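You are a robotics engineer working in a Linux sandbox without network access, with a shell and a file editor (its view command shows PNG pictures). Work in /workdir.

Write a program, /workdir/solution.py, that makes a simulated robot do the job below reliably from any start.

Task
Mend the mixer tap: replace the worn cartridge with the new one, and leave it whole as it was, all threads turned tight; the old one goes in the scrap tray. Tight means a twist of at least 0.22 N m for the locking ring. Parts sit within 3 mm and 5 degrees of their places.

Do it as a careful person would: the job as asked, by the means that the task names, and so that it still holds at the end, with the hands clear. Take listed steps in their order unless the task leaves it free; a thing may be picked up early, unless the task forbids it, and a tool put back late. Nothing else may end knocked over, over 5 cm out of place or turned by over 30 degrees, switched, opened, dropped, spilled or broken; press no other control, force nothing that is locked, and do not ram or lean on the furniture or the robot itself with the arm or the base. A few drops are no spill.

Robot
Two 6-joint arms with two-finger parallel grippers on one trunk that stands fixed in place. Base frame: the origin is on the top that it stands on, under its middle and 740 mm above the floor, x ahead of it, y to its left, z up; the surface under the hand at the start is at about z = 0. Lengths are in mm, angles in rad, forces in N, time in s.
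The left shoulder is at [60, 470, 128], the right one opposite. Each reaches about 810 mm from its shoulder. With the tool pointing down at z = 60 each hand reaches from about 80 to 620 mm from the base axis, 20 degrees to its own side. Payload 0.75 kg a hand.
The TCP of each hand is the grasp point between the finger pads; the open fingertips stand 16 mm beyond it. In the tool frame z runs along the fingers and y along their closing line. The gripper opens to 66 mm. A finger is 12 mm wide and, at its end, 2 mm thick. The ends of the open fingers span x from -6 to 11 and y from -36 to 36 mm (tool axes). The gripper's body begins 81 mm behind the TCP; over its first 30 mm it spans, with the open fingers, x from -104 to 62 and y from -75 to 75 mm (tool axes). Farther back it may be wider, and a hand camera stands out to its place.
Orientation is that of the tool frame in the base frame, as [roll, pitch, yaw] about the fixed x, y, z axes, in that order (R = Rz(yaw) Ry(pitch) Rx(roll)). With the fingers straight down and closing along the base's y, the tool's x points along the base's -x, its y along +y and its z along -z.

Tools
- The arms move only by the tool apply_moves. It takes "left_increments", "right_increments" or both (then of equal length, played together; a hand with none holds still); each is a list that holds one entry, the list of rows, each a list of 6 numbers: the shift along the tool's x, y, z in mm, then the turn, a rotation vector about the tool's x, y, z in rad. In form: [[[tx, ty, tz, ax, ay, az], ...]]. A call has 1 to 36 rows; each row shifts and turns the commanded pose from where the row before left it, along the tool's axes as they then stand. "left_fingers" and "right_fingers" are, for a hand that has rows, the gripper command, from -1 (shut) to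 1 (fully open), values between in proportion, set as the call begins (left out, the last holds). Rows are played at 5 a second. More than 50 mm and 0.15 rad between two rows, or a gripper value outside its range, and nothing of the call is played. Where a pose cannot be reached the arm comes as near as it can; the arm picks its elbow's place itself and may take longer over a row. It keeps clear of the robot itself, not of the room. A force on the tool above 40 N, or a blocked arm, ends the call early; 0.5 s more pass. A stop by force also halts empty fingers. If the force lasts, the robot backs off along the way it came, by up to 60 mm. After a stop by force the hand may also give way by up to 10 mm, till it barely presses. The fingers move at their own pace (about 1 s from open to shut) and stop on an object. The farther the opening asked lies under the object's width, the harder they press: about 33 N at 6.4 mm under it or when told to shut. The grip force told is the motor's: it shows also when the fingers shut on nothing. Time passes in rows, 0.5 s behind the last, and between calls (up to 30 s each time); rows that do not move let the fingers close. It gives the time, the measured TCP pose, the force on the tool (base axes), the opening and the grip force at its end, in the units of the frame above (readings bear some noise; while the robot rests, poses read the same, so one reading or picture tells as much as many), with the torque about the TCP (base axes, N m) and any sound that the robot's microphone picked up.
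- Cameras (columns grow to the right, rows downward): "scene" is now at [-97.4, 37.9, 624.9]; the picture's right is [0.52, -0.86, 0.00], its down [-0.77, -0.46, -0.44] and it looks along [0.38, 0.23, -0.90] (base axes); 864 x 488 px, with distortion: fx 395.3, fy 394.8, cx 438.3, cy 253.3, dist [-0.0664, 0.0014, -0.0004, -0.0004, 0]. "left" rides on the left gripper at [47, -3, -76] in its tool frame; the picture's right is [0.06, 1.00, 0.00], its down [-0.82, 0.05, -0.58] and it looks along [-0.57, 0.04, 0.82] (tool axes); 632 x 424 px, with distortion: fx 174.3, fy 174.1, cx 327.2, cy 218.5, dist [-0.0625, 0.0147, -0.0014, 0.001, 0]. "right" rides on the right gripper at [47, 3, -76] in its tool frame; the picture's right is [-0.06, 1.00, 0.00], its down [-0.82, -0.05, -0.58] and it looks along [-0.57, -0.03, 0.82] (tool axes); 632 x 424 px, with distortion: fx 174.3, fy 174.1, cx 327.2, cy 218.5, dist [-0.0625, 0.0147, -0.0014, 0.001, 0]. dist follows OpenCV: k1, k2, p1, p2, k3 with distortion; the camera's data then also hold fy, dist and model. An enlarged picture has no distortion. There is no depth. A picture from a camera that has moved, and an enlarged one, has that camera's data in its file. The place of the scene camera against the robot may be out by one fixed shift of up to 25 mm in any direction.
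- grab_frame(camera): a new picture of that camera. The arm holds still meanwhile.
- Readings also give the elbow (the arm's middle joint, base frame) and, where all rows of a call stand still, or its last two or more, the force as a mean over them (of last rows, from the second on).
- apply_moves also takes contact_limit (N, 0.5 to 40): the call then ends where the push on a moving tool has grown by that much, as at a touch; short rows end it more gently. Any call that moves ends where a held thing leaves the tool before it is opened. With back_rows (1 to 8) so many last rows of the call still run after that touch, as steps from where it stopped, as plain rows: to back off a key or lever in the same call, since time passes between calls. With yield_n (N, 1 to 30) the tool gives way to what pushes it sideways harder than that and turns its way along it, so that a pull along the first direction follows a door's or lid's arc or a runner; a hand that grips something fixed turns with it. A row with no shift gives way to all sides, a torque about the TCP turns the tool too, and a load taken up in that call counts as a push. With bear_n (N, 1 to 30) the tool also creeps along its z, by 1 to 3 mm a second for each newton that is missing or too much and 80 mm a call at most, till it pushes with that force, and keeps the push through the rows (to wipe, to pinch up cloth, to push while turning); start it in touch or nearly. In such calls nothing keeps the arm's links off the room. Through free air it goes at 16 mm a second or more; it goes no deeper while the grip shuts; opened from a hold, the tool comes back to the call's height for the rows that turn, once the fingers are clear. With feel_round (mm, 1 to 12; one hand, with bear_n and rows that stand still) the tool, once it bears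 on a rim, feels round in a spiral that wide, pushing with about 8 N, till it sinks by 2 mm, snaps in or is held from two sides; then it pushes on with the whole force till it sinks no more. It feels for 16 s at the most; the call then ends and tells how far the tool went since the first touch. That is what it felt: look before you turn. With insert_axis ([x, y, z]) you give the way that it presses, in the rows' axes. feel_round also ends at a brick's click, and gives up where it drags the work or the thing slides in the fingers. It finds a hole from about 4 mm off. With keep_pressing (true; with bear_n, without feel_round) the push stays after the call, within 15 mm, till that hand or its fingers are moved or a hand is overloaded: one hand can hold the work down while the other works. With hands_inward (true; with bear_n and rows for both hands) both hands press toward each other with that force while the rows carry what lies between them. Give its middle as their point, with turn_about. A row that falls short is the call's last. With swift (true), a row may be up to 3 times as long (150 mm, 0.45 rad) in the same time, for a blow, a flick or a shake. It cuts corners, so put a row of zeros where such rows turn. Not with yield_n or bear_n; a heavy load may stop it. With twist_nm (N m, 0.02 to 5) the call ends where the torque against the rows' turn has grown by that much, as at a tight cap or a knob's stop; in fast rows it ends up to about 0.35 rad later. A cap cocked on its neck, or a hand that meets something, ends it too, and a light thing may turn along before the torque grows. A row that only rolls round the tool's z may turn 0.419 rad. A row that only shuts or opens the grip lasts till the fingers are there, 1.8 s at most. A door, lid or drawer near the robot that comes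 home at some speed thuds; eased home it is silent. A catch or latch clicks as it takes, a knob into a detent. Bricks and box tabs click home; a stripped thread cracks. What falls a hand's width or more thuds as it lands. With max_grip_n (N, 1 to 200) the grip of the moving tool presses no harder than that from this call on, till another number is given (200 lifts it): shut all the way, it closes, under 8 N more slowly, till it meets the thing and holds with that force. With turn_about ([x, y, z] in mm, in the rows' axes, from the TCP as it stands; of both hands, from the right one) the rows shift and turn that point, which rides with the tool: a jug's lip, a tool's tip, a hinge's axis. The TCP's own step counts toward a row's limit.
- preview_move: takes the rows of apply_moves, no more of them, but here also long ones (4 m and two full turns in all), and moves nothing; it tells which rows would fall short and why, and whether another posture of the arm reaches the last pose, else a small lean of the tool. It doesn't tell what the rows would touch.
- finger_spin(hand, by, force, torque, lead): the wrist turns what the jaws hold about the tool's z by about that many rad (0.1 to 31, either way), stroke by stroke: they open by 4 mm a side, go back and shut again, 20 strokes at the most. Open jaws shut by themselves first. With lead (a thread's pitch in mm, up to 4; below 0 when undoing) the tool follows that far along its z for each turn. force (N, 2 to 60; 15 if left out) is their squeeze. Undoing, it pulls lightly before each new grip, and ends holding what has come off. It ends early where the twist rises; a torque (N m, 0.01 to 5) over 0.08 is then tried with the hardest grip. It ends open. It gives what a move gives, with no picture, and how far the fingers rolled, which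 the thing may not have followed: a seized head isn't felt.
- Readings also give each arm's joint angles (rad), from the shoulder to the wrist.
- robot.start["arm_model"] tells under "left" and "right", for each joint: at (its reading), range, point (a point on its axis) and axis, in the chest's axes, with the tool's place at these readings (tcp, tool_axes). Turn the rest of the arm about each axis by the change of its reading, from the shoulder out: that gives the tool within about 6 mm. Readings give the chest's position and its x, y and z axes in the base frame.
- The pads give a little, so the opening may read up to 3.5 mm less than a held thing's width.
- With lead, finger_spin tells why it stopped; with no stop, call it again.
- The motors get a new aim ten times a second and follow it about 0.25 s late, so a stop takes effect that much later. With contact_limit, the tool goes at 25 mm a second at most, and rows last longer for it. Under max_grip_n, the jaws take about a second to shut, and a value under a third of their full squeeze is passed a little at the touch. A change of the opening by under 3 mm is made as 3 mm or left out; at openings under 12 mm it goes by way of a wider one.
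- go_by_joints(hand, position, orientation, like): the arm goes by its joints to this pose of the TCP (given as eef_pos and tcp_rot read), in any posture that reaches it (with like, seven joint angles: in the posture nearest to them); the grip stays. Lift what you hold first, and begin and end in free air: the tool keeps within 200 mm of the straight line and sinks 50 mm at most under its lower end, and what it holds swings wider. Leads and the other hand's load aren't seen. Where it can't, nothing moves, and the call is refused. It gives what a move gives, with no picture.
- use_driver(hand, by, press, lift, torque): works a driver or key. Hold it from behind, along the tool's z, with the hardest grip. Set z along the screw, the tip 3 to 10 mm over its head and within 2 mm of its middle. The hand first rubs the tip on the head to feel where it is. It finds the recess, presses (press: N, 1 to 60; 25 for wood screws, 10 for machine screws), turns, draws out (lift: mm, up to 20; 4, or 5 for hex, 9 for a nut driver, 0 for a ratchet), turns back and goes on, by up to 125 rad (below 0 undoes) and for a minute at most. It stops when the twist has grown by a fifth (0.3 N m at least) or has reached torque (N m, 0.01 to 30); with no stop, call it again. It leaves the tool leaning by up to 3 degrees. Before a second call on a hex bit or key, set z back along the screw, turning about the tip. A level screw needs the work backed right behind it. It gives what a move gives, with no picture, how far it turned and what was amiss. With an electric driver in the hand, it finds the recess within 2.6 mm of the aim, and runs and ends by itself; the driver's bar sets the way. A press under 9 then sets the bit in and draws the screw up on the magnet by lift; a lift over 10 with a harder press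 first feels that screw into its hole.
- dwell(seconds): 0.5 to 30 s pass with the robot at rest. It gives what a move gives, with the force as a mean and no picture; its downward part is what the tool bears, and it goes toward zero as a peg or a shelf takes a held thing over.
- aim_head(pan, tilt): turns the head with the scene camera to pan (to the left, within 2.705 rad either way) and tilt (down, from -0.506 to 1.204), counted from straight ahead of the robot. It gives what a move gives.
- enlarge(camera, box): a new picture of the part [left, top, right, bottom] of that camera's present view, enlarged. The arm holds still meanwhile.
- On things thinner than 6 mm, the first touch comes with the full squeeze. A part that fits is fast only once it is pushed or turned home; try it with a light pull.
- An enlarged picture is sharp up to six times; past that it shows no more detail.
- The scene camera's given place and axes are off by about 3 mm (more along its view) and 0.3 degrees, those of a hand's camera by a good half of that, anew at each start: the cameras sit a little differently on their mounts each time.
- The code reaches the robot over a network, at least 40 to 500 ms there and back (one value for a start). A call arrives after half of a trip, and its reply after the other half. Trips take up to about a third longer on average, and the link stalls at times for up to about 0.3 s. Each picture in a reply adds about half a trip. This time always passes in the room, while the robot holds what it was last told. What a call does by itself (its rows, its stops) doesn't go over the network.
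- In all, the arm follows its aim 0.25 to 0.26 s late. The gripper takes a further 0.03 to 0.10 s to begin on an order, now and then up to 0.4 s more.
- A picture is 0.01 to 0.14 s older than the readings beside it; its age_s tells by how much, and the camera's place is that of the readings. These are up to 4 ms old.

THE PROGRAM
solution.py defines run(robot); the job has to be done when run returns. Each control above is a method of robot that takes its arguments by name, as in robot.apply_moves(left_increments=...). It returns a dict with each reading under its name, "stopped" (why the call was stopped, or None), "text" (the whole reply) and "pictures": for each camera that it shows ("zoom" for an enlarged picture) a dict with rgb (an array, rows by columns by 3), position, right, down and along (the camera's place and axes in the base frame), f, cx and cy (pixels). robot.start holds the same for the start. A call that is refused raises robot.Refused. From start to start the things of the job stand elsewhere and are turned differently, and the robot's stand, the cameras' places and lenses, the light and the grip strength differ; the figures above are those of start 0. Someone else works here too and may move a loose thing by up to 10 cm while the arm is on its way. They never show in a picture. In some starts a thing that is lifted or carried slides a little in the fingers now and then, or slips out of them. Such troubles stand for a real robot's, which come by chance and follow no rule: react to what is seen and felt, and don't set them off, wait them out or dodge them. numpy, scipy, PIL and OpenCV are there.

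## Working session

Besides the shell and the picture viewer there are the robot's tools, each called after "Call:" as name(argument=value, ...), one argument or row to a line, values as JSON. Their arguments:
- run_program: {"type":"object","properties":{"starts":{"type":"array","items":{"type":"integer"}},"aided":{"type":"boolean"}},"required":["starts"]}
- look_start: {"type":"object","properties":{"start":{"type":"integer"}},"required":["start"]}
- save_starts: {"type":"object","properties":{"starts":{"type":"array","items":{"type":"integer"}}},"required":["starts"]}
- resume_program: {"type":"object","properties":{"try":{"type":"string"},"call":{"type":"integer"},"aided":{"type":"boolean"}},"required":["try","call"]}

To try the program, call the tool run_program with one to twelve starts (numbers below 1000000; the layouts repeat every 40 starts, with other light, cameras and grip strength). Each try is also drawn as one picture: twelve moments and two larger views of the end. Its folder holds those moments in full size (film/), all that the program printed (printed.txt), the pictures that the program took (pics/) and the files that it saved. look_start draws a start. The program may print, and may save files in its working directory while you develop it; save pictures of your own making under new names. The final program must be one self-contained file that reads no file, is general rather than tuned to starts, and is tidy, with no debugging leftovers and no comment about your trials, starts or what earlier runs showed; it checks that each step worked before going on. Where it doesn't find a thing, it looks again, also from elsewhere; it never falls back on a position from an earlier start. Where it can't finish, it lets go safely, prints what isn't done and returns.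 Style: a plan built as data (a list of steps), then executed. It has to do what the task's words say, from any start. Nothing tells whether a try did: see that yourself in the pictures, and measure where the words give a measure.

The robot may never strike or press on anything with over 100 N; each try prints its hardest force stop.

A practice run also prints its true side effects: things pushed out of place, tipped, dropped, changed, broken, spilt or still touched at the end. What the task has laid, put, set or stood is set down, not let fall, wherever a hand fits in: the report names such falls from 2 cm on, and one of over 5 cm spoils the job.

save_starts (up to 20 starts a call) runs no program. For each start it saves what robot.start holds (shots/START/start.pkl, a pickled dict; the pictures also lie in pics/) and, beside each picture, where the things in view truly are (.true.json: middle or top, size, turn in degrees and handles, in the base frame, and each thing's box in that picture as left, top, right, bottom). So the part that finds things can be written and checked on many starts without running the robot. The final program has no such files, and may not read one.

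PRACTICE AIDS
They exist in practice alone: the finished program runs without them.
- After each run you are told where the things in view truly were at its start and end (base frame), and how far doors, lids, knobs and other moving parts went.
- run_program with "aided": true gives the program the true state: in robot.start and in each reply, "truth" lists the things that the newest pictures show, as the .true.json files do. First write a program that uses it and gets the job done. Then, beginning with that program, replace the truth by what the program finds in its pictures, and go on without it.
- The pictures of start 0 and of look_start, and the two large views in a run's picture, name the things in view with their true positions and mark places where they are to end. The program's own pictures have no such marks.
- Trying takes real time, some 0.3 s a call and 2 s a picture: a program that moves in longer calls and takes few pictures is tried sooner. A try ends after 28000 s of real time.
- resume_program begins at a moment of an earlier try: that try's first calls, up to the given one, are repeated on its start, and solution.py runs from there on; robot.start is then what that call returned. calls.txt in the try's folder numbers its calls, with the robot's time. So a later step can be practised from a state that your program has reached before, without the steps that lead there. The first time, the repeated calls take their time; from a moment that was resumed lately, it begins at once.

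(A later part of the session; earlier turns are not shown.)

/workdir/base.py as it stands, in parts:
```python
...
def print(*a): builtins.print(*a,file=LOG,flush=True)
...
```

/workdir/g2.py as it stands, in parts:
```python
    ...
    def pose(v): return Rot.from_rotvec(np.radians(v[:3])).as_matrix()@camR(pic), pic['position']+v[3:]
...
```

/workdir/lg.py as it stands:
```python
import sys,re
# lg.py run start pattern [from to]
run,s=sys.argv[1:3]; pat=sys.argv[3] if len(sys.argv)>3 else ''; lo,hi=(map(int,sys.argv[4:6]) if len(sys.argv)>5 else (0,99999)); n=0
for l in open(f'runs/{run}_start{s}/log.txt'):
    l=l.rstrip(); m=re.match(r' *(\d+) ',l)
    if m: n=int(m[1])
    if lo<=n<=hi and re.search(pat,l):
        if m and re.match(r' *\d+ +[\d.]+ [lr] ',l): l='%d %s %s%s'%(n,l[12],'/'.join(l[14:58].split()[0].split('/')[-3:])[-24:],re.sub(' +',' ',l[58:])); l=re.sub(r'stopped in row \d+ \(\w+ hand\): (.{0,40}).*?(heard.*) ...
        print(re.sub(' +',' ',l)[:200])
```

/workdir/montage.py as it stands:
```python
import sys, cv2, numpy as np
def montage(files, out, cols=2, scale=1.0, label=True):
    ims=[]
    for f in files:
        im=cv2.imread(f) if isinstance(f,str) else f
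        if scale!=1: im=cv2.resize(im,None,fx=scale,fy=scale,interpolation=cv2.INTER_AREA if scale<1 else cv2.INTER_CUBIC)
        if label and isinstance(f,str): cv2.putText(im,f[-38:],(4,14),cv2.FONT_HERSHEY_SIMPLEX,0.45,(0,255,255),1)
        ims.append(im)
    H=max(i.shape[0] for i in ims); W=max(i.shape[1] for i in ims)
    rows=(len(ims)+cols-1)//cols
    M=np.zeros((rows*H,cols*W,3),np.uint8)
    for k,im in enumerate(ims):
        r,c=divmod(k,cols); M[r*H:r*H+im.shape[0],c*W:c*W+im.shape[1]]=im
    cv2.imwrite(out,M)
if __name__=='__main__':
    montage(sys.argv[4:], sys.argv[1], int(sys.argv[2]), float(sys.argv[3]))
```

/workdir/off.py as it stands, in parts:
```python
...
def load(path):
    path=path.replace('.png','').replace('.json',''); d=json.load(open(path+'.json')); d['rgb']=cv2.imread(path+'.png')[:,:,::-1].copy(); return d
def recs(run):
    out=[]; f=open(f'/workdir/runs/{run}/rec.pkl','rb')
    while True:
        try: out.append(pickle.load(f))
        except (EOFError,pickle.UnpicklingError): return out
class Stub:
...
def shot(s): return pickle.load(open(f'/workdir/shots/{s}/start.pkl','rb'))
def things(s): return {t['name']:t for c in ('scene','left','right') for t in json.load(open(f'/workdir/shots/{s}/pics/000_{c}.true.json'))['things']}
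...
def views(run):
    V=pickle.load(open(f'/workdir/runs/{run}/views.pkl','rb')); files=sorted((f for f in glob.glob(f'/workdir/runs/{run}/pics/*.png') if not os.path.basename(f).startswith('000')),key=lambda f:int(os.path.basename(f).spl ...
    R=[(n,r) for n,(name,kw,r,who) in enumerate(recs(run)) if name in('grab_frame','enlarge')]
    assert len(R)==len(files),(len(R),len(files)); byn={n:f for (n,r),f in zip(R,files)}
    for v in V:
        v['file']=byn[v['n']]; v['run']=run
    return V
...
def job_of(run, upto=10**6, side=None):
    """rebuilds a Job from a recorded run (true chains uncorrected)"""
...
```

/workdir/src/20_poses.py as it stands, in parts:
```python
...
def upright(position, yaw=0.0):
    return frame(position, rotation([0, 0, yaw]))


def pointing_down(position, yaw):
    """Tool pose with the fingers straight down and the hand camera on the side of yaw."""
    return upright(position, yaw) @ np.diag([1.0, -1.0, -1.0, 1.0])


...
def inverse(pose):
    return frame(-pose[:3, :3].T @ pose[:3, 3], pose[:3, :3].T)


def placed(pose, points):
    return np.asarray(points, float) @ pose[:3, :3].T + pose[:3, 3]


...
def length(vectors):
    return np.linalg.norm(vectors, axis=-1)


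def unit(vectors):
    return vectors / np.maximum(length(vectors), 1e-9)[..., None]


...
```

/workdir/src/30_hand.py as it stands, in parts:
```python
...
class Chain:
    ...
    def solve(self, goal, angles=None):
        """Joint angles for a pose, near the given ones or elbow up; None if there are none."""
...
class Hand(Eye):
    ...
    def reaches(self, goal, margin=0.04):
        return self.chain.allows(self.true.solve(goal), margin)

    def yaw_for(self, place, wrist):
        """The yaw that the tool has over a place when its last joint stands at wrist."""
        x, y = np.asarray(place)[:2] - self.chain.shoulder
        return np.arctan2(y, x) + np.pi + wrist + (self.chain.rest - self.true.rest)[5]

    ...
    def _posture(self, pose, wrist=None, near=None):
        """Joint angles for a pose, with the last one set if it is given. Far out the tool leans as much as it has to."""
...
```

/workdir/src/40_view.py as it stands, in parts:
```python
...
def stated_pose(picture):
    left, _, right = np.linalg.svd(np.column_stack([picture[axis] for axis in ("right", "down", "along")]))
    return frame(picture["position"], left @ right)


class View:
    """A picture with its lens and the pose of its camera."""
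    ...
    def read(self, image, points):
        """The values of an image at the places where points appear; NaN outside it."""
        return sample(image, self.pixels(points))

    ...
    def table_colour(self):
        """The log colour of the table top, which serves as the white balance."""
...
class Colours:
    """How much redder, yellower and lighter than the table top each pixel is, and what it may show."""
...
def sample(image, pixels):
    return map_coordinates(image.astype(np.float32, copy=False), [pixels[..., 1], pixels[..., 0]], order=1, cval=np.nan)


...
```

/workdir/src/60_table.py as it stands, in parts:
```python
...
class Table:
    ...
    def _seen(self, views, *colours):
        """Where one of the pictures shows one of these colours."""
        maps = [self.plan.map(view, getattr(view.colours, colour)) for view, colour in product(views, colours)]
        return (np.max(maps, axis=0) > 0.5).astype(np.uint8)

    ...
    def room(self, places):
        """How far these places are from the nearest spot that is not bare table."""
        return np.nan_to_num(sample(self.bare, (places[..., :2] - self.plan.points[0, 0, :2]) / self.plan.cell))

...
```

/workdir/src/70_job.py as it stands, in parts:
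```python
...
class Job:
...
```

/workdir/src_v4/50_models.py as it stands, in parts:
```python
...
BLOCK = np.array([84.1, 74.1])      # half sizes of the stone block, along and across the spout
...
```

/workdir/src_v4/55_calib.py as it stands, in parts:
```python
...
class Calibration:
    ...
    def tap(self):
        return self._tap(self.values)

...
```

```bash
cd /workdir && ls runs | tail -20; cat off.py ed.py; cat > t1.py <<'E'
import sys,pickle
import numpy as np
from off import *
for run,s in (('028',99),('028',98),('027',167),('027',168),('028',174),('028',175),('028',179)):
    try: f=open(f'runs/{run}_start{s}/rec.pkl','rb')
    except Exception as e: print(e); continue
    n=0; last=None; print(run,s)
    while True:
        try: name,kw,d,who=pickle.load(f)
        except EOFError: break
        tr=d.get('truth')
        if tr:
            lists=[tr] if isinstance(tr,list) else [v['things'] if isinstance(v,dict) else v for v in tr.values()]
            for L in lists:
                for t in L:
                    if isinstance(t,dict) and 'leaflet' in t.get('name',''):
                        c=np.array(t.get('centre',t.get('top',[0,0,0])),float)
                        if last is None or np.linalg.norm(c-last)>1: print(' ',n,d.get('clock'),name,who[-60:],c,t.get('size'),t.get('turn')); last=c
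        n+=1
E
python3 t1.py
```

```text
026_start162
026_start163
026_start164
026_start165
027_start166
027_start167
027_start168
027_start169
027_start170
027_start171
027_start172
027_start173
028_start174
028_start175
028_start176
028_start177
028_start178
028_start179
028_start98
028_start99
"""offline helpers: loads the program's parts into this namespace"""
import glob,json,pickle,sys,os
for _f in sorted(glob.glob('/workdir/src/[1-8]*.py')): exec(compile(open(_f).read(),_f,'exec'))
from scipy.optimize import least_squares
from plot import panel,save
from montage import montage
np.set_printoptions(precision=2, suppress=True, linewidth=190)
def load(path):
    path=path.replace('.png','').replace('.json',''); d=json.load(open(path+'.json')); d['rgb']=cv2.imread(path+'.png')[:,:,::-1].copy(); return d
def recs(run):
    out=[]; f=open(f'/workdir/runs/{run}/rec.pkl','rb')
    while True:
        try: out.append(pickle.load(f))
        except (EOFError,pickle.UnpicklingError): return out
class Stub:
    def __init__(s,start): s.start=start
def shot(s): return pickle.load(open(f'/workdir/shots/{s}/start.pkl','rb'))
def things(s): return {t['name']:t for c in ('scene','left','right') for t in json.load(open(f'/workdir/shots/{s}/pics/000_{c}.true.json'))['things']}
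def draw(view,sets,box=None,scale=1.5,gamma=0.7,text=''):
    x0,y0,x1,y1=box or (0,0,*view.size); c=cv2.resize(view.rgb[y0:y1,x0:x1,::-1],None,fx=scale,fy=scale,interpolation=cv2.INTER_CUBIC); c=np.clip(255*(c/255.)**gamma,0,255).astype(np.uint8)
    for uv,col in zip(sets,[(0,255,0),(0,0,255),(255,0,255),(255,255,0),(0,255,255)]*5):
        for u,v in (np.reshape(uv,(-1,2))-[x0,y0]+.5)*scale-.5:
            if 0<=u<c.shape[1] and 0<=v<c.shape[0]: cv2.circle(c,(int(round(u)),int(round(v))),1,col,-1)
    cv2.putText(c,text,(4,16),0,0.5,(0,255,255),1)
    return c
def views(run):
    V=pickle.load(open(f'/workdir/runs/{run}/views.pkl','rb')); files=sorted((f for f in glob.glob(f'/workdir/runs/{run}/pics/*.png') if not os.path.basename(f).startswith('000')),key=lambda f:int(os.path.basename(f).split('_')[0]))
    R=[(n,r) for n,(name,kw,r,who) in enumerate(recs(run)) if name in('grab_frame','enlarge')]
    assert len(R)==len(files),(len(R),len(files)); byn={n:f for (n,r),f in zip(R,files)}
    for v in V:
        v['file']=byn[v['n']]; v['run']=run
    return V
def as_view_old(v):
    view=View(load(v['file']),v['pose']); view.angles=v['angles']; return view
class _H: pass
def as_view(v):
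    view=View(load(v['file']),v['pose']); view.angles=v['angles']; wood=v['wood'] if 'wood' in v else v['woods'][v['side']]
    view.colours=Colours(view.rgb,wood); view.n=v['n']
    if v['side']!='scene':
        h=_H(); h.width=v['width']; h.mount=v['mount']; view.covered=finger_mask(view,h)
    return view
def overlay(view,part,pose,size=400,text=''):
    m=Match(view,part); uv=[view.pixels(placed(pose,m._visible(pose,e)[0])) for e in (m._round_edges(pose),part.corners)]; c=view.pixels(part.bounds(pose,8)); lo=np.clip(c.min(0)-15,0,view.size-20).astype(int); hi=np.clip(c.max(0)+15,lo+20,view.size).astype(int)
    return draw(view,uv,(*lo,*hi),size/(hi-lo).max(),text=text)
PARTS={p.name:p for p in (LEVER,RING,WORN,NEW)}
def job_of(run, upto=10**6, side=None):
    """rebuilds a Job from a recorded run (true chains uncorrected)"""
    R=recs(run); V=views(run); start=dict(R[0][2]); 
    for c in start['pictures']: start['pictures'][c]['rgb']=cv2.imread(f'/workdir/runs/{run}/pics/000_{c}.png')[:,:,::-1] if os.path.exists(f'/workdir/runs/{run}/pics/000_{c}.png') else np.zeros((424,632,3),np.uint8)
    job=Job(Stub(start)); V=[v for v in V if v['n']<=upto]; last=V[-1]; job.tap=last['tap']; job.places={PARTS[k]:v for k,v in last['places'].items()}
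    ov=[v for v in V if v['side']=='scene' and v['who'].startswith('calibrate')]; later=[v for v in views(run) if v['side']=='scene' and v['n']>ov[-1]['n']]
    shift=later[0]['pose'][:3,3]-load(later[0]['file'])['position'] if later else np.zeros(3); ov=[as_view(v) for v in ov][::-1]
    for view in ov: view.pose=frame(shift)@view.pose
    job.table=Table(ov,job.tap)
    job.hand=job.hands[[v for v in V if v['side']!='scene'][0]['side']=='right']
    return job
def photos(*runs):
    """(run, part, truth, whole view record, zoom view record) of fallen parts"""
    import re,ast
    out=[]
    for d in sorted(d for r in runs for d in glob.glob(f'/workdir/runs/{r}_*')):
        run=os.path.basename(d); V={v['n']:v for v in views(run)}; truth=None
        for l in open(d+'/log.txt'):
            if l.startswith('TRUE'): truth=ast.literal_eval(l[5:])
            m=re.match(r'PHOTO (.*) (\d+)$',l)
            if m and int(m[2])+1 in V: out.append((run,PARTS[m[1]],truth,V[int(m[2])],V[int(m[2])+1]))
    return out
def edit(path, *pairs):
    s=open(path).read()
    for a,b in pairs:
        assert s.count(a)==1,(path,a,s.count(a)); s=s.replace(a,b)
    open(path,'w').write(s)
028 99
  0 0.0 start  [369.  58. 133.] [420.0, 193.0, 265.0] None
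  202 358.8 apply_moves tch/take_off/pull_loose/grip_on_tap/see_on_tap/travel/follow [365.  46. 133.] [420.0, 193.0, 265.0] None
  270 474.6 apply_moves recover/stand_up/see_fallen/travel/follow [394.  59. 133.] [420.0, 193.0, 265.0] None
  284 516.1 apply_moves recover/stand_up/see_fallen/travel/follow [401.  58. 133.] [420.0, 193.0, 265.0] None
  298 549.5 apply_moves recover/stand_up/see_fallen/travel/follow [415.  63. 133.] [420.0, 193.0, 265.0] None
028 98
  15 23.6 apply_moves calibrate/travel/follow [563. 120. 133.] [420.0, 193.0, 265.0] None
  200 402.6 apply_moves recover/stand_up/turn_over/lower/nudge [565. 120. 133.] [420.0, 193.0, 265.0] None
  203 406.1 apply_moves recover/stand_up/turn_over/lower/nudge [569. 120. 133.] [420.0, 193.0, 265.0] None
  204 407.4 apply_moves recover/stand_up/turn_over/lower/nudge [571. 120. 133.] [420.0, 193.0, 265.0] None
027 167
  17 21.7 apply_moves calibrate/travel/follow [430. -43. 133.] [420.0, 193.0, 265.0] None
  242 452.5 apply_moves drop/travel/follow [441. -46. 133.] [420.0, 193.0, 265.0] None
  1302 2005.8 apply_moves recover/stand_up/see_fallen/travel/follow [461. -42. 133.] [420.0, 193.0, 265.0] None
027 168
  0 0.0 start  [383.  68. 133.] [420.0, 193.0, 265.0] None
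  193 231.5 apply_moves recover/stand_up/turn_over/put_aside/carry/travel/follow [384.  60. 133.] [420.0, 193.0, 265.0] None
028 174
  15 21.6 apply_moves calibrate/travel/follow [-209.  156.  133.] [420.0, 193.0, 265.0] None
028 175
  17 19.7 apply_moves calibrate/travel/follow [-205.  176.  133.] [420.0, 193.0, 265.0] None
028 179
  0 0.0 start  [369.  58. 133.] [420.0, 193.0, 265.0] None
```

```bash
cd /workdir && python3 lg.py 028 99 '' 196 204; python3 lg.py 028 99 '' 262 300 | cut -c1-170; cat > t1.py <<'E'
import sys,pickle
from off import *
R=recs('028_start99')
for n in (201,202,269,270,283,284,297,298):
    name,kw,d,who=R[n]
    print(n,name,[ (k,len(v[0])) for k,v in kw.items() if 'incr' in k], d['right_eef_pos'],d['right_elbow'],d['left_eef_pos'],d['left_elbow'])
print(R[0][2]['truth'] if not isinstance(R[0][2]['truth'],dict) else R[0][2]['truth'].keys())
E
python3 t1.py | cut -c1-2500
```

```text
196 l see_fallen/travel/follow p 326.0 412.0 237.6 tilt 0.6 q6-0.01 F 7.2 -1.0 4.2 tw 0.04 w 65.7
 197 picture left recover/stand_up/see_fallen/add
198 l see_fallen/travel/follow p 410.1 328.2 236.6 tilt 0.5 q6 2.09 F -5.3 3.3 -5.0 tw 0.02 w 65.7
 199 picture left recover/stand_up/see_fallen/add
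 199 SEEN3 left locking ring near [391. 394. 18.] score 0.80 at [386. 391. -2.] tilt 1 low -2.5 err [-5. 4. -2.] TRUE [391. 387. 12.] 0 (1 s)
200 l oose/grip_on_tap/fingers p 410.3 328.4 237.0 tilt 0.5 q6 2.09 F -3.0 0.7 -5.6 tw-0.05 w 39.9
203 l see_on_tap/travel/follow p 0.4 0.5 209.6 tilt 0.0 q6-0.22 F 7.6-26.5 9.7 tw 0.00 w 39.9
 204 picture left drop/fetch/take_off/pull_loose/grip_on_tap/see_on_tap
 204 MATCH drop/fetch/take_off/pull_loose/grip_on_tap/see_on_tap worn cartridge share 0.74 seat [-0.9 -0.1 1.2] turn [-0. -0.2 -0.1] (0.2 s)
 262 picture right recover/stand_up/see_fallen/add
263 r see_fallen/travel/follow p 273.7 6.4 226.6 tilt 1.0 q6-2.10 F 5.5 16.2 6.8 tw-0.01 w 66.0
 264 picture right recover/stand_up/see_fallen/add
 264 SEEN3 right worn cartridge near [219. 19. 58.] score -0.05 at [213. 50. 51.] tilt 75 low 34.4 err [ 99. 343. 42.] TRUE [ 146. -294. 18.] 90 (1 s)
265 r nd_up/see_fallen/fingers p 273.2 5.5 231.9 tilt 1.1 q6-2.10 F -6.5-17.0 -7.7 tw-0.05 w 66.0
266 r see_fallen/travel/follow p 333.4 -49.1 227.9 tilt 1.0 q6 2.10 F 2.6 4.6 -0.1 tw-0.07 w 66.0
 267 picture right recover/stand_up/see_fallen/add
268 r see_fallen/travel/follow p 313.1 -168.3 229.6 tilt 0.6 q6 0.00 F 4.3 6.3 0.7 tw 0.03 w 66.0
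 269 picture right recover/stand_up/see_fallen/add
270 r see_fallen/travel/follow p 424.5 -128.0 237.1 tilt 0.5 q6-2.10 F-17.2-15.7 -11.6 tw 0.05 w 66.0
 271 picture right recover/stand_up/see_fallen/add
 271 SEEN3 right worn cartridge near [ 357. -116. 18.] score -0.24 at [ 404. -182. 8.] tilt 80 low -8.9 err [246. 143. -4.] TRUE [ 146. -294. 18.] 90 (1 s)
272 r nd_up/see_fallen/fingers p 423.9 -129.3 242.4 tilt 0.7 q6-2.10 F-17.9-16.8 -12.7 tw-0.05 w 66.0
273 r see_fallen/travel/follow p 343.3 -91.7 228.4 tilt 0.7 q6 2.10 F 8.8 10.6 5.1 tw-0.03 w 66.0
 274 picture right recover/stand_up/see_fallen/add
275 r see_fallen/travel/follow p 314.3 -208.0 229.4 tilt 0.9 q6 0.01 F 9.8 11.6 5.6 tw-0.00 w 66.0
 276 picture right recover/stand_up/see_fallen/add
277 r see_fallen/travel/follow p 429.3 -176.5 234.2 tilt 0.5 q6-2.09 F 4.6 2.8 3.5 tw-0.04 w 66.0
 278 picture right recover/stand_up/see_fallen/add
 278 SEEN3 right worn cartridge near [ 362. -160. 18.] score -0.11 at [367. -85. 45.] tilt 134 low -4.6 err [209. 187. 4.] TRUE [ 146. -294. 18.] 90 (1 s)
281 r use/withdraw/follow p 300.3 -436.7 326.9 tilt 0.4 q6 0.14 F 5.7 -0.1 6.4 tw-0.02 w 66.0
282 l nd_up/see_fallen/fingers p 298.6 439.8 331.2 tilt 0.6 q6 0.14 F -3.4 -0.6 -8.8 tw-0.01 w 65.7
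284 l see_fallen/travel/follow p 400.6 219.1 237.0 tilt 0.7 q6-2.10 F-12.0 9.8 -9.4 tw-0.03 w 65.7
 285 picture left recover/stand_up/see_fallen/add
286 l see_fallen/travel/follow p 285.8 249.5 234.7 tilt 0.3 q6-0.01 F 8.8 -7.6 6.7 tw 0.03 w 65.7
 287 picture left recover/stand_up/see_fallen/add
288 l see_fallen/travel/follow p 314.2 133.8 235.3 tilt 0.4 q6 2.09 F -9.6 11.9 -9.0 tw 0.01 w 65.7
 289 picture left recover/stand_up/see_fallen/add
 289 SEEN3 left worn cartridge near [333. 199. 18.] score -0.04 at [342. 229. 16.] tilt 88 low -1.1 err [161. 523. -1.] TRUE [ 146. -294. 18.] 90 (1 s)
291 l use/withdraw/follow p 301.0 437.7 327.6 tilt 0.5 q6 0.15 F -1.7 -1.0 -6.6 tw-0.02 w 65.7
292 r nd_up/see_fallen/fingers p 297.8 -436.9 327.9 tilt 0.5 q6 0.14 F -5.4 -0.6 -10.5 tw-0.01 w 66.0
294 r see_fallen/travel/follow p 373.2 -56.5 235.5 tilt 0.4 q6 2.10 F-12.3-18.1 -10.0 tw-0.10 w 66.0
 295 picture right recover/stand_up/see_fallen/add
296 r see_fallen/travel/follow p 406.5 -93.8 227.2 tilt 1.0 q6 0.00 F -0.7 -1.2 -4.0 tw-0.01 w 66.0
 297 picture right recover/stand_up/see_fallen/add
298 r see_fallen/travel/follow p 448.1 -123.5 237.4 tilt 0.4 q6-2.10 F 0.9 0.9 1.8 tw-0.04 w 66.0
 299 picture right recover/stand_up/see_fallen/add
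 299 SEEN3 right worn cartridge near [454. -43. 18.] score 0.04 at [406. -34. 12.] tilt 85 low -5.8 err [293. 265. -3.] TRUE [ 146. -294. 18.] 90 (1 s)
300 r nd_up/see_fallen/fingers p 447.6 -124.7 242.5 tilt 0.9 q6-2.10 F 2.4 0.3 2.5 tw-0.02 w 66.0Traceback (most recent call last):
  File "/workdir/t1.py", line 6, in <module>
    print(n,name,[ (k,len(v[0])) for k,v in kw.items() if 'incr' in k], d['right_eef_pos'],d['right_elbow'],d['left_eef_pos'],d['left_elbow'])
                                                                        ~^^^^^^^^^^^^^^^^^
KeyError: 'right_eef_pos'
```

```bash
cd /workdir && ls runs/028_start99 runs/028_start99/film; ls shots | tr '\n' ' '
```

```text
runs/028_start99:
calls.txt
film
film.png
log.txt
matches.pkl
pics
printed.txt
rec.pkl
solution.py
views.pkl

runs/028_start99/film:
00_0s.png
01_107s.png
02_322s.png
03_485s.png
04_694s.png
05_796s.png
06_858s.png
07_966s.png
08_1069s.png
09_1131s.png
10_1181s.png
11_1208s.png
0 1 10 11 12 13 14 15 16 17 18 19 2 3 4 5 6 7 8 9 
```

View /workdir/runs/028_start99/film/02_322s.png

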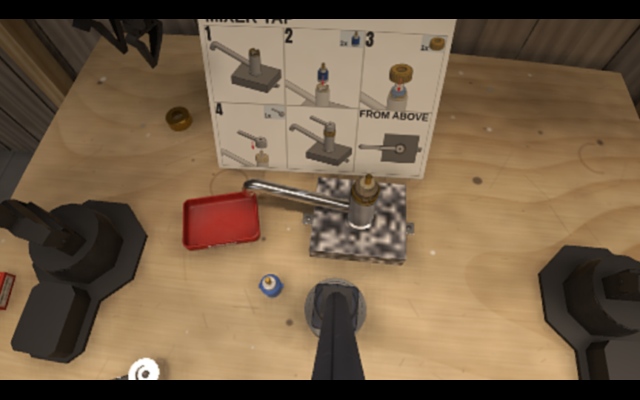

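```bash
cd /workdir && ls shots/19 shots/19/pics; python3 - <<'E'
from off import *
for s in range(20):
    t=things(s); print(s,[(k,v.get('centre'),v.get('turn')) for k,v in t.items() if k in('leaflet','locking ring') or 'leaflet' in k])
print(things(19))
E
```

```text
shots/19:
pics
start.pkl

shots/19/pics:
000_left.json
000_left.png
000_left.true.json
000_right.json
000_right.png
000_right.true.json
000_scene.json
000_scene.png
000_scene.true.json
0 [('locking ring', [320.0, 20.0, 141.0], None), ('leaflet', [577.0, 167.0, 133.0], None)]
1 [('locking ring', [130.0, 130.0, 141.0], None)]
2 [('locking ring', [320.0, 20.0, 141.0], None), ('leaflet', [578.0, 78.0, 133.0], None)]
3 [('locking ring', [320.0, 20.0, 141.0], None), ('leaflet', [552.0, 92.0, 133.0], None)]
4 [('locking ring', [170.0, -30.0, 141.0], None)]
5 [('locking ring', [320.0, 20.0, 141.0], None)]
6 [('locking ring', [320.0, 20.0, 141.0], None)]
7 [('locking ring', [170.0, -30.0, 141.0], None)]
8 [('locking ring', [170.0, -30.0, 141.0], None), ('leaflet', [383.0, 68.0, 133.0], None)]
9 [('locking ring', [170.0, -30.0, 141.0], None)]
10 [('locking ring', [220.0, 20.0, 141.0], None)]
11 [('locking ring', [320.0, 20.0, 141.0], None), ('leaflet', [600.0, 130.0, 133.0], None)]
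12 [('locking ring', [80.0, 180.0, 141.0], None)]
13 [('locking ring', [170.0, -30.0, 141.0], None)]
14 [('locking ring', [80.0, 180.0, 141.0], None)]
15 [('locking ring', [80.0, 180.0, 141.0], None)]
16 [('locking ring', [170.0, -30.0, 141.0], None)]
17 [('locking ring', [170.0, -30.0, 141.0], None)]
18 [('locking ring', [320.0, 20.0, 141.0], None)]
19 [('locking ring', [170.0, -30.0, 141.0], None), ('leaflet', [369.0, 58.0, 133.0], None)]
{'new cartridge': {'name': 'new cartridge', 'centre': [30.0, 112.0, 34.0], 'size': [35.0, 41.0, 68.0], 'yaw': 8.0, 'tilt': 0, 'foot_top_z': [0.0, 68.0]}, 'locking ring': {'name': 'locking ring', 'centre': [170.0, -30.0, 141.0], 'size': [52.0, 52.0, 24.0], 'yaw': -90.0, 'tilt': 0, 'foot_top_z': [129.0, 153.0], 'box': [757, -130, 885, -7]}, 'tap lever': {'name': 'tap lever', 'centre': [170.0, 8.0, 177.0], 'size': [121.0, 45.0, 45.0], 'yaw': -90.0, 'tilt': 0, 'foot_top_z': [155.0, 200.0]}, 'tray': {'name': 'tray', 'top': [145.0, 229.0, 4.0], 'size': [134.0, 94.0], 'yaw': -75.0}, 'scrap tray': {'name': 'scrap tray', 'centre': [145.0, 229.0, 13.0], 'size': [140.0, 100.0, 25.0], 'yaw': -75.0, 'tilt': 0, 'foot_top_z': [0.0, 25.0], 'box': [724, -35, 838, 38]}, 'leaflet': {'name': 'leaflet', 'centre': [369.0, 58.0, 133.0], 'size': [420.0, 193.0, 265.0], 'yaw': -88.0, 'tilt': 0, 'foot_top_z': [0.0, 265.0], 'box': [450, 69, 797, 263]}}
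```

```bash
cd /workdir && cat > t1.py <<'E'
from off import *
job=Job(Stub(shot(0)))
h=job.hands[0]
for z in (150,190,211,220,232,255,302,340):
    for r in range(400,700,2):
        p=np.r_[h.chain.shoulder+unit(np.array([260.,-450]))*r,z]
        if not h.reaches(pointing_down(p,h.yaw_for(p,0))): break
    r0=r
    for r in range(400,800,4):
        p=np.r_[h.chain.shoulder+unit(np.array([260.,-450]))*r,z]
        try: h._posture(pointing_down(p,h.yaw_for(p,0)))
        except Trouble: break
    print(z,r0,r)
print(h.chain.low,h.chain.high)
for r in (500,510,520,525,530,540):
    p=np.r_[h.chain.shoulder+unit(np.array([260.,-450]))*r,211]; print(r,h.true.solve(pointing_down(p,h.yaw_for(p,0))))
E
python3 t1.py; grep -h "^CAL" runs/02[4-8]*/log.txt | awk '{print}' | grep -E "tap \[ ?3[0-9][0-9]" | cut -c1-150 | tail -20
```

```text
150 562 684
190 544 672
211 534 660
220 530 656
232 522 652
255 508 640
302 472 612
340 422 584
[-3.05 -1.82  0.33 -3.05  0.3  -3.05] [3.05 1.22 3.11 3.05 2.15 3.05]
500 [ 1.05  0.54  0.84  0.    1.76 -0.  ]
510 [ 1.05  0.6   0.75  0.    1.8  -0.  ]
520 [ 1.05  0.66  0.63  0.    1.85 -0.  ]
525 [ 1.05  0.7   0.55  0.    1.89 -0.  ]
530 [ 1.05  0.76  0.46  0.    1.93 -0.  ]
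540 None
CAL dq [ 0.05 -0.07  1.4  -0.52  0.76] mount [-1.18 -0.04 -0.5 ] [0.19 0.03 0.02] lift 1.6 tap [318.97  17.1 ] 89.8 agree 4 4
CAL dq [-0.18  0.11 -0.09 -1.62  1.83] mount [-2.68  1.41  1.38] [0.2  0.07 0.04] lift -1.6 tap [326.22  21.3 ] 90.3 agree 4 4
CAL dq [-0.13  0.05  1.83 -3.34  2.07] mount [0.91 1.36 0.25] [0.13 0.1  0.06] lift 4.4 tap [325.48  15.43] 89.8 agree 4 4
CAL dq [-0.15  0.06  3.34 -0.48 -0.26] mount [-1.84  0.96  2.62] [ 0.01 -0.02 -0.02] lift 1.5 tap [313.12  13.26] 89.7 agree 4 4
CAL dq [ 0.06  0.22  0.02 -0.58  7.03] mount [-2.5   0.38  0.56] [ 0.06  0.02 -0.  ] lift 3.5 tap [321.98  19.86] 90.8 agree 4 4
CAL dq [-0.47  0.28  2.62 -0.4   0.75] mount [-0.74  0.35  2.93] [0.24 0.05 0.03] lift 1.5 tap [313.19  14.45] 88.9 agree 4 4
CAL dq [-0.4  -0.2   1.34 -0.13  0.59] mount [ 1.39 -0.11 -2.62] [0.17 0.06 0.04] lift -0.3 tap [317.59  18.92] 89.8 agree 4 4
CAL dq [-0.23 -0.11  0.49  0.51 -0.13] mount [-1.1  -0.02 -1.36] [ 0.15 -0.12 -0.08] lift -0.5 tap [317.26  19.06] 89.9 agree 4 4
```

```bash
cd /workdir && cat > t1.py <<'E'
from off import *
def heights(table,unknown,views):
    plan=table.plan; points=plan.points
    def hid(places): return np.nan_to_num(sample(unknown,(places[...,:2]-points[0,0,:2])/plan.cell),nan=1)>0.5
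    eyes=[v.pose[:3,3] for v in views]; front=unit((eyes[0]-points)*[1,1,0]); possible=unknown>0; H=np.zeros(unknown.shape)
    for h in range(15,271,15):
        possible=possible&hid(points+front*h/2.75)&np.any([hid(eye+(points-eye)*eye[2]/(eye[2]-h)) for eye in eyes],axis=0)
        H+=15*possible
    return H
ims=[]
for run in ('028_start99','028_start98','027_start167','028_start174','027_start170','027_start171'):
    job=job_of(run,40); t=job.table
    low = cv2.dilate(t._seen(t.first, "red", "blue"), np.ones((7, 7)))
    near_tap = np.all(np.abs(placed(inverse(job.tap), t.plan.points)[..., :2]) < BLOCK + 30, axis=2)
    regions = cv2.connectedComponents(low | (t.bare > 0) | near_tap)[1]
    unknown = (regions != regions[near_tap][0]).astype(np.uint8)
    old=np.minimum(2.75 * cv2.distanceTransform(unknown, cv2.DIST_L2, 5) * 5, 270); new=heights(t,unknown,t.first)
    lf=[v['truth'].get('leaflet') for v in views(run) if 'leaflet' in v['truth']][0]
    row=[]
    for H in (old,new):
        c=cv2.applyColorMap((H/270*255).astype(np.uint8),cv2.COLORMAP_JET); c[unknown==0]=255; c=cv2.resize(c,None,fx=1.5,fy=1.5,interpolation=0)
        P=lambda p:((np.array(p)[...,:2]-t.plan.points[0,0,:2])/5*1.5).astype(np.int32)
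        cv2.polylines(c,[P(placed(upright(lf['centre'],np.radians(lf['yaw'])),[[210,96,0],[-210,96,0],[-210,-96,0],[210,-96,0]]))],True,(0,0,0),1)
        cv2.circle(c,P(job.tap[:3,3]).tolist(),4,(0,0,0),-1)
        row.append(c.transpose(1,0,2)[::-1,::-1])
    ims.append(np.hstack(row))
cv2.imwrite('v/h.png',np.vstack([np.hstack(ims[k:k+2]) for k in (0,2,4)]))
E
python3 t1.py
```

```text
(no output)
```

View /workdir/v/h.png

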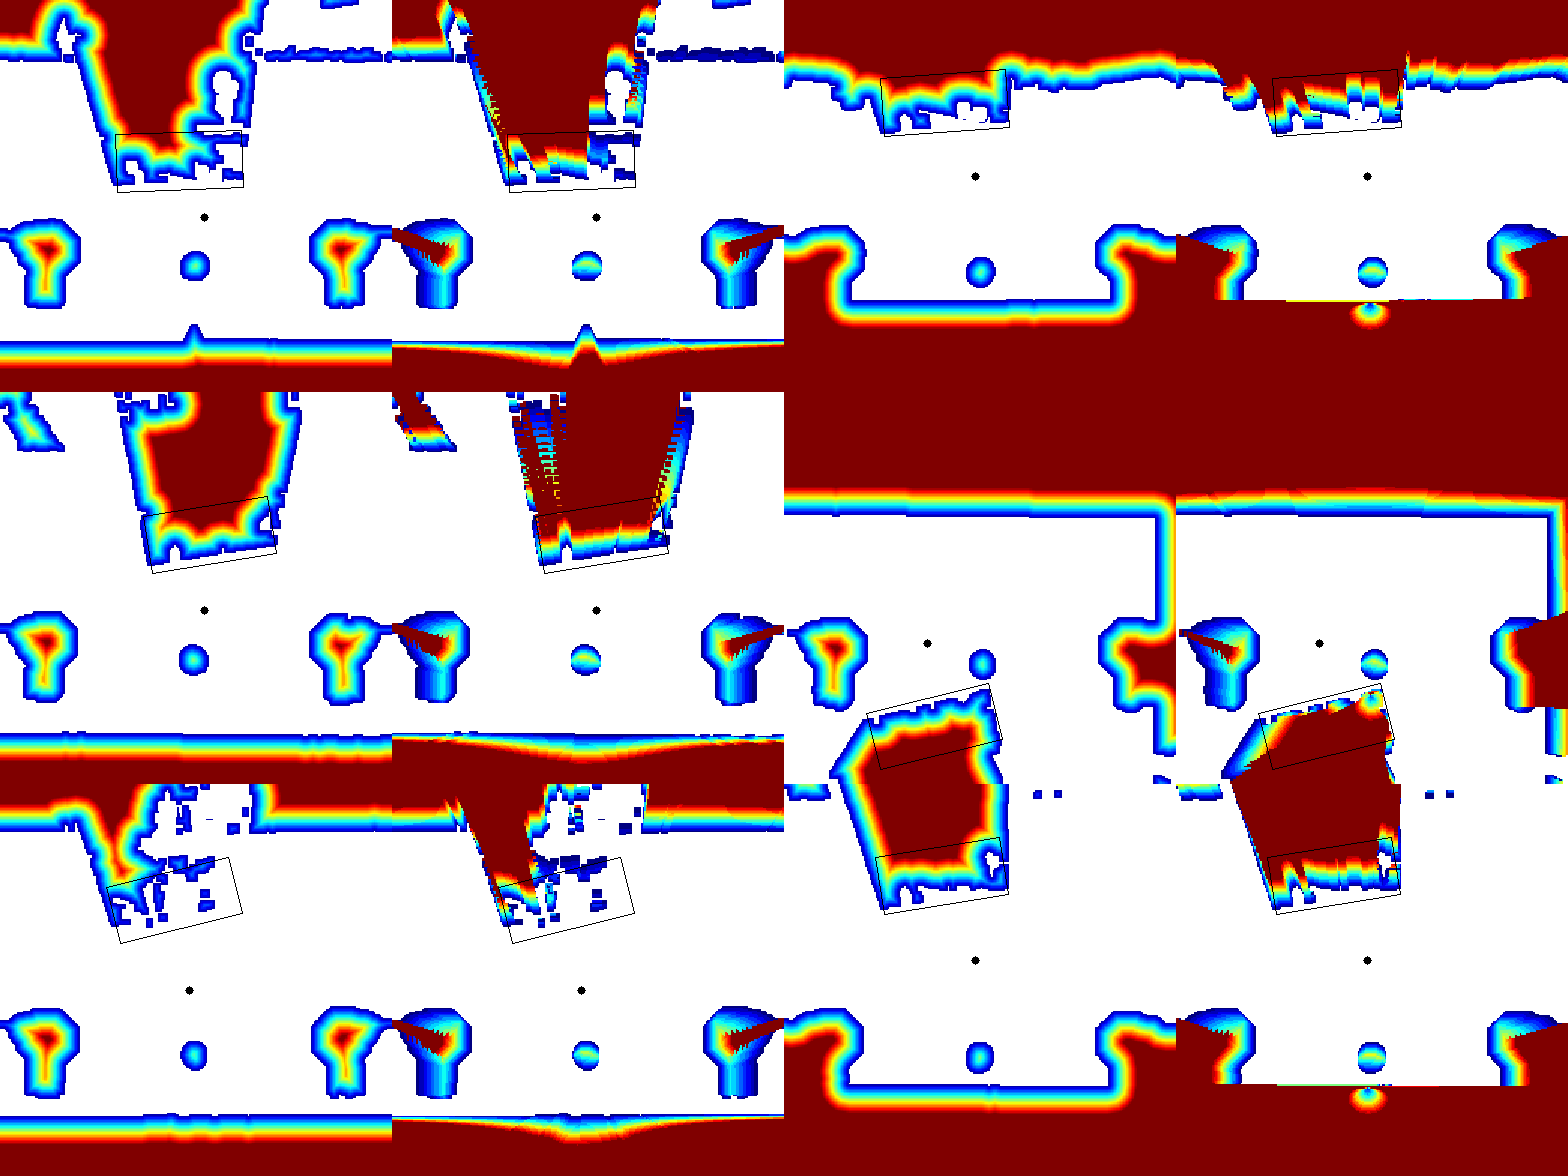

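```bash
cd /workdir && cat > t1.py <<'E'
from off import *
ims=[]
for run in ('028_start99','027_start170','028_start98'):
    job=job_of(run,40); v=job.table.first[0]; c=v.colours
    a=v.rgb[:,:,::-1]; g=lambda im,lo,hi: cv2.applyColorMap(np.clip((im-lo)/(hi-lo)*255,0,255).astype(np.uint8),cv2.COLORMAP_JET)
    ims.append(np.hstack([cv2.resize(x,None,fx=.6,fy=.6,interpolation=cv2.INTER_AREA) for x in (a,g(c.yellowness,-0.3,0.15),g(c.redness,-0.25,0.15))]))
cv2.imwrite('v/h.png',np.vstack(ims))
E
python3 t1.py
```

```text
(no output)
```

View /workdir/v/h.png

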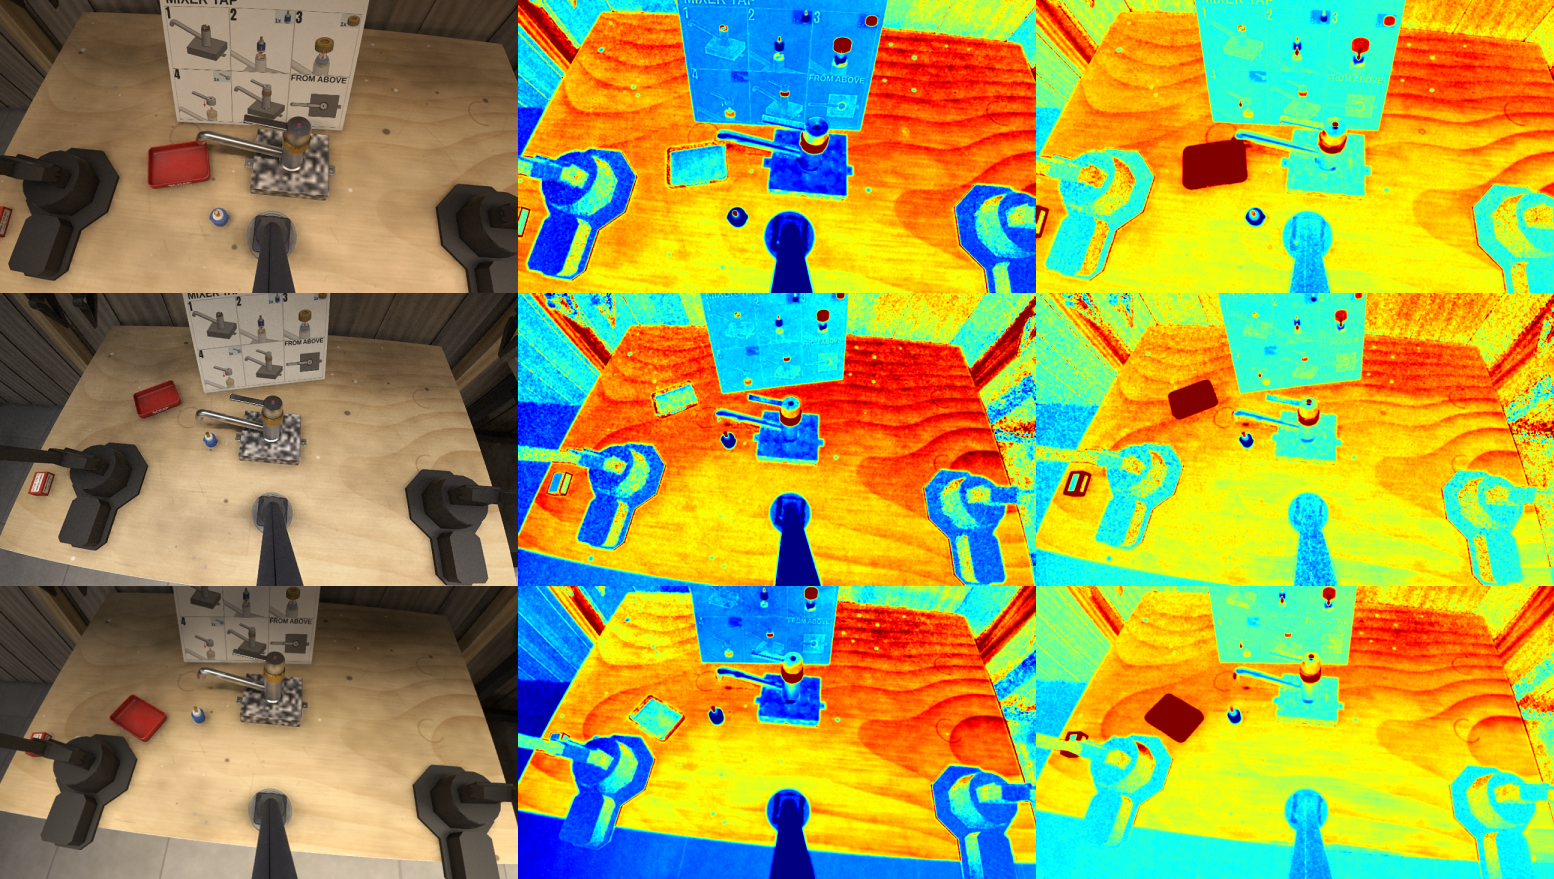

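```bash
cd /workdir && cat > t1.py <<'E'
from off import *
for d in sorted(glob.glob('runs/02[78]_*')):
    run=os.path.basename(d)
    try: job=job_of(run,40)
    except Exception as e: print(run,'skip'); continue
    lf=[v['truth'].get('leaflet') for v in views(run) if 'leaflet' in v['truth']][0]
    L=upright([*lf['centre'][:2],0],np.radians(lf['yaw']))
    sgn=np.sign((L[:2,1]@(L[:2,3]-job.tap[:2,3])))
    board=placed(L,[[x,sgn*(-90+t*0.5),t] for x in range(-190,191,10) for t in range(15,200,10)])
    P=job.table.plan.points.reshape(-1,3); loc=placed(inverse(L),P)
    ok=(P[:,0]>-20)&(P[:,0]<520)&(abs(P[:,1])<560)&(length(P[:,:2]-[40,470])>170)&(length(P[:,:2]-[40,-470])>170)&(length(P[:,:2])>70)&(length(P-job.tap[:3,3])>190)&~((abs(loc[:,0])<300)&(sgn*loc[:,1]>-110))&(job.table.room(P)>25)
    out=[]
    for v in job.table.first:
        c=v.colours; s=cv2.GaussianBlur(c.yellowness+c.redness,(0,0),1.5); y=cv2.GaussianBlur(c.yellowness,(0,0),1.5)
        b=v.read(s,board); w=v.read(s,P[ok]); by=v.read(y,board); wy=v.read(y,P[ok])
        out.append('%5.2f/%5.2f y %5.2f/%5.2f'%(np.nanpercentile(b,80) if np.isfinite(b).sum()>30 else np.nan,np.nanpercentile(w,3),np.nanpercentile(by,80) if np.isfinite(b).sum()>30 else np.nan,np.nanpercentile(wy,3)))
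    print(run,' | '.join(out))
E
python3 t1.py
```

```text
027_start166 -0.28/-0.06 y -0.19/-0.04 | -0.26/-0.08 y -0.18/-0.06 | -0.28/-0.07 y -0.19/-0.05
027_start167 -0.24/-0.04 y -0.17/-0.03 | -0.25/-0.05 y -0.17/-0.04 | -0.23/-0.13 y -0.17/-0.10
027_start168 -0.29/-0.04 y -0.19/-0.02 | -0.28/-0.04 y -0.18/-0.01 | -0.29/-0.03 y -0.19/-0.02
027_start169 -0.26/-0.02 y -0.18/-0.02 | -0.26/-0.16 y -0.18/-0.13 | -0.27/-0.04 y -0.18/-0.03
027_start170 -0.20/-0.02 y -0.13/-0.01 | -0.20/-0.12 y -0.13/-0.08 | -0.20/-0.18 y -0.13/-0.12
027_start171 -0.25/-0.05 y -0.18/-0.03 | -0.23/-0.05 y -0.16/-0.04 | -0.24/-0.05 y -0.17/-0.03
027_start172 -0.22/-0.04 y -0.15/-0.02 | -0.25/-0.05 y -0.17/-0.03 | -0.25/-0.05 y -0.16/-0.03
027_start173 -0.19/-0.01 y -0.13/-0.01 | -0.18/-0.05 y -0.13/-0.04 | -0.19/-0.02 y -0.13/-0.01
028_start174 -0.01/-0.04 y -0.02/-0.03 | -0.18/-0.04 y -0.13/-0.03 | -0.22/-0.05 y -0.16/-0.03
028_start175 -0.19/-0.03 y -0.14/-0.02 |   nan/-0.03 y   nan/-0.02 | -0.20/-0.04 y -0.15/-0.02
028_start176 -0.23/-0.02 y -0.16/-0.02 | -0.23/-0.03 y -0.16/-0.02 | -0.24/-0.03 y -0.17/-0.02
028_start177 -0.26/-0.03 y -0.18/-0.02 | -0.26/-0.04 y -0.18/-0.03 | -0.26/-0.04 y -0.18/-0.03
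028_start178 skip
028_start179 -0.27/-0.04 y -0.18/-0.02 | -0.25/-0.03 y -0.17/-0.01 | -0.27/-0.07 y -0.17/-0.05
028_start98 -0.21/-0.05 y -0.16/-0.03 | -0.20/-0.06 y -0.15/-0.03 | -0.22/-0.05 y -0.17/-0.03
028_start99 -0.22/-0.02 y -0.16/-0.02 | -0.22/-0.01 y -0.16/-0.01 | -0.23/-0.03 y -0.16/-0.02
```

Call:
save_starts(
  starts=[40,41,42,43,44,45,46,47,48,49,50,51,52,53,54,55,56,57,58,59],
)

```text
shots/40: start.pkl, pics/000_scene.true.json, pics/000_right.true.json, pics/000_left.true.json
shots/41: start.pkl, pics/000_scene.true.json, pics/000_right.true.json, pics/000_left.true.json
shots/42: start.pkl, pics/000_scene.true.json, pics/000_right.true.json, pics/000_left.true.json
shots/43: start.pkl, pics/000_scene.true.json, pics/000_right.true.json, pics/000_left.true.json
shots/44: start.pkl, pics/000_scene.true.json, pics/000_right.true.json, pics/000_left.true.json
shots/45: start.pkl, pics/000_scene.true.json, pics/000_right.true.json, pics/000_left.true.json
shots/46: start.pkl, pics/000_scene.true.json, pics/000_right.true.json, pics/000_left.true.json
shots/47: start.pkl, pics/000_scene.true.json, pics/000_right.true.json, pics/000_left.true.json
shots/48: start.pkl, pics/000_scene.true.json, pics/000_right.true.json, pics/000_left.true.json
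shots/49: start.pkl, pics/000_scene.true.json, pics/000_right.true.json, pics/000_left.true.json
shots/50: start.pkl, pics/000_scene.true.json, pics/000_right.true.json, pics/000_left.true.json
shots/51: start.pkl, pics/000_scene.true.json, pics/000_right.true.json, pics/000_left.true.json
shots/52: start.pkl, pics/000_scene.true.json, pics/000_right.true.json, pics/000_left.true.json
shots/53: start.pkl, pics/000_scene.true.json, pics/000_right.true.json, pics/000_left.true.json
shots/54: start.pkl, pics/000_scene.true.json, pics/000_right.true.json, pics/000_left.true.json
shots/55: start.pkl, pics/000_scene.true.json, pics/000_right.true.json, pics/000_left.true.json
shots/56: start.pkl, pics/000_scene.true.json, pics/000_right.true.json, pics/000_left.true.json
shots/57: start.pkl, pics/000_scene.true.json, pics/000_right.true.json, pics/000_left.true.json
shots/58: start.pkl, pics/000_scene.true.json, pics/000_right.true.json, pics/000_left.true.json
shots/59: start.pkl, pics/000_scene.true.json, pics/000_right.true.json, pics/000_left.true.json
```

Call:
save_starts(
  starts=[80,81,82,83,84,85,86,87,88,89,90,91,92,93,94,95,96,97,98,99],
)

```text
shots/80: start.pkl, pics/000_scene.true.json, pics/000_right.true.json, pics/000_left.true.json
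shots/81: start.pkl, pics/000_scene.true.json, pics/000_right.true.json, pics/000_left.true.json
shots/82: start.pkl, pics/000_scene.true.json, pics/000_right.true.json, pics/000_left.true.json
shots/83: start.pkl, pics/000_scene.true.json, pics/000_right.true.json, pics/000_left.true.json
shots/84: start.pkl, pics/000_scene.true.json, pics/000_right.true.json, pics/000_left.true.json
shots/85: start.pkl, pics/000_scene.true.json, pics/000_right.true.json, pics/000_left.true.json
shots/86: start.pkl, pics/000_scene.true.json, pics/000_right.true.json, pics/000_left.true.json
shots/87: start.pkl, pics/000_scene.true.json, pics/000_right.true.json, pics/000_left.true.json
shots/88: start.pkl, pics/000_scene.true.json, pics/000_right.true.json, pics/000_left.true.json
shots/89: start.pkl, pics/000_scene.true.json, pics/000_right.true.json, pics/000_left.true.json
shots/90: start.pkl, pics/000_scene.true.json, pics/000_right.true.json, pics/000_left.true.json
shots/91: start.pkl, pics/000_scene.true.json, pics/000_right.true.json, pics/000_left.true.json
shots/92: start.pkl, pics/000_scene.true.json, pics/000_right.true.json, pics/000_left.true.json
shots/93: start.pkl, pics/000_scene.true.json, pics/000_right.true.json, pics/000_left.true.json
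shots/94: start.pkl, pics/000_scene.true.json, pics/000_right.true.json, pics/000_left.true.json
shots/95: start.pkl, pics/000_scene.true.json, pics/000_right.true.json, pics/000_left.true.json
shots/96: start.pkl, pics/000_scene.true.json, pics/000_right.true.json, pics/000_left.true.json
shots/97: start.pkl, pics/000_scene.true.json, pics/000_right.true.json, pics/000_left.true.json
shots/98: start.pkl, pics/000_scene.true.json, pics/000_right.true.json, pics/000_left.true.json
shots/99: start.pkl, pics/000_scene.true.json, pics/000_right.true.json, pics/000_left.true.json
```

```bash
cd /workdir && cat > t1.py <<'E'
from off import *
ims=[]
for s in [*range(20),*range(40,60),*range(80,100)]:
    p=shot(s)['pictures']['scene']; v=View(p,stated_pose(p)); c=Colours(v.rgb,v.table_colour())
    tint=cv2.GaussianBlur(c.yellowness+c.redness,(0,0),1.0)
    a=v.rgb[:,:,::-1].copy(); a[c.wood&(tint<-0.125)]=(0,255,0); a[c.wood&(tint>=-0.125)&(tint<-0.09)]=(255,0,255)
    a=cv2.resize(a,None,fx=.3,fy=.3,interpolation=cv2.INTER_AREA); cv2.putText(a,str(s),(4,14),0,0.5,(0,255,255),1); ims.append(a)
cv2.imwrite('v/h.png',np.vstack([np.hstack(ims[k:k+6]) for k in range(0,60,6)]))
E
python3 t1.py
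```

```text
(no output)
```

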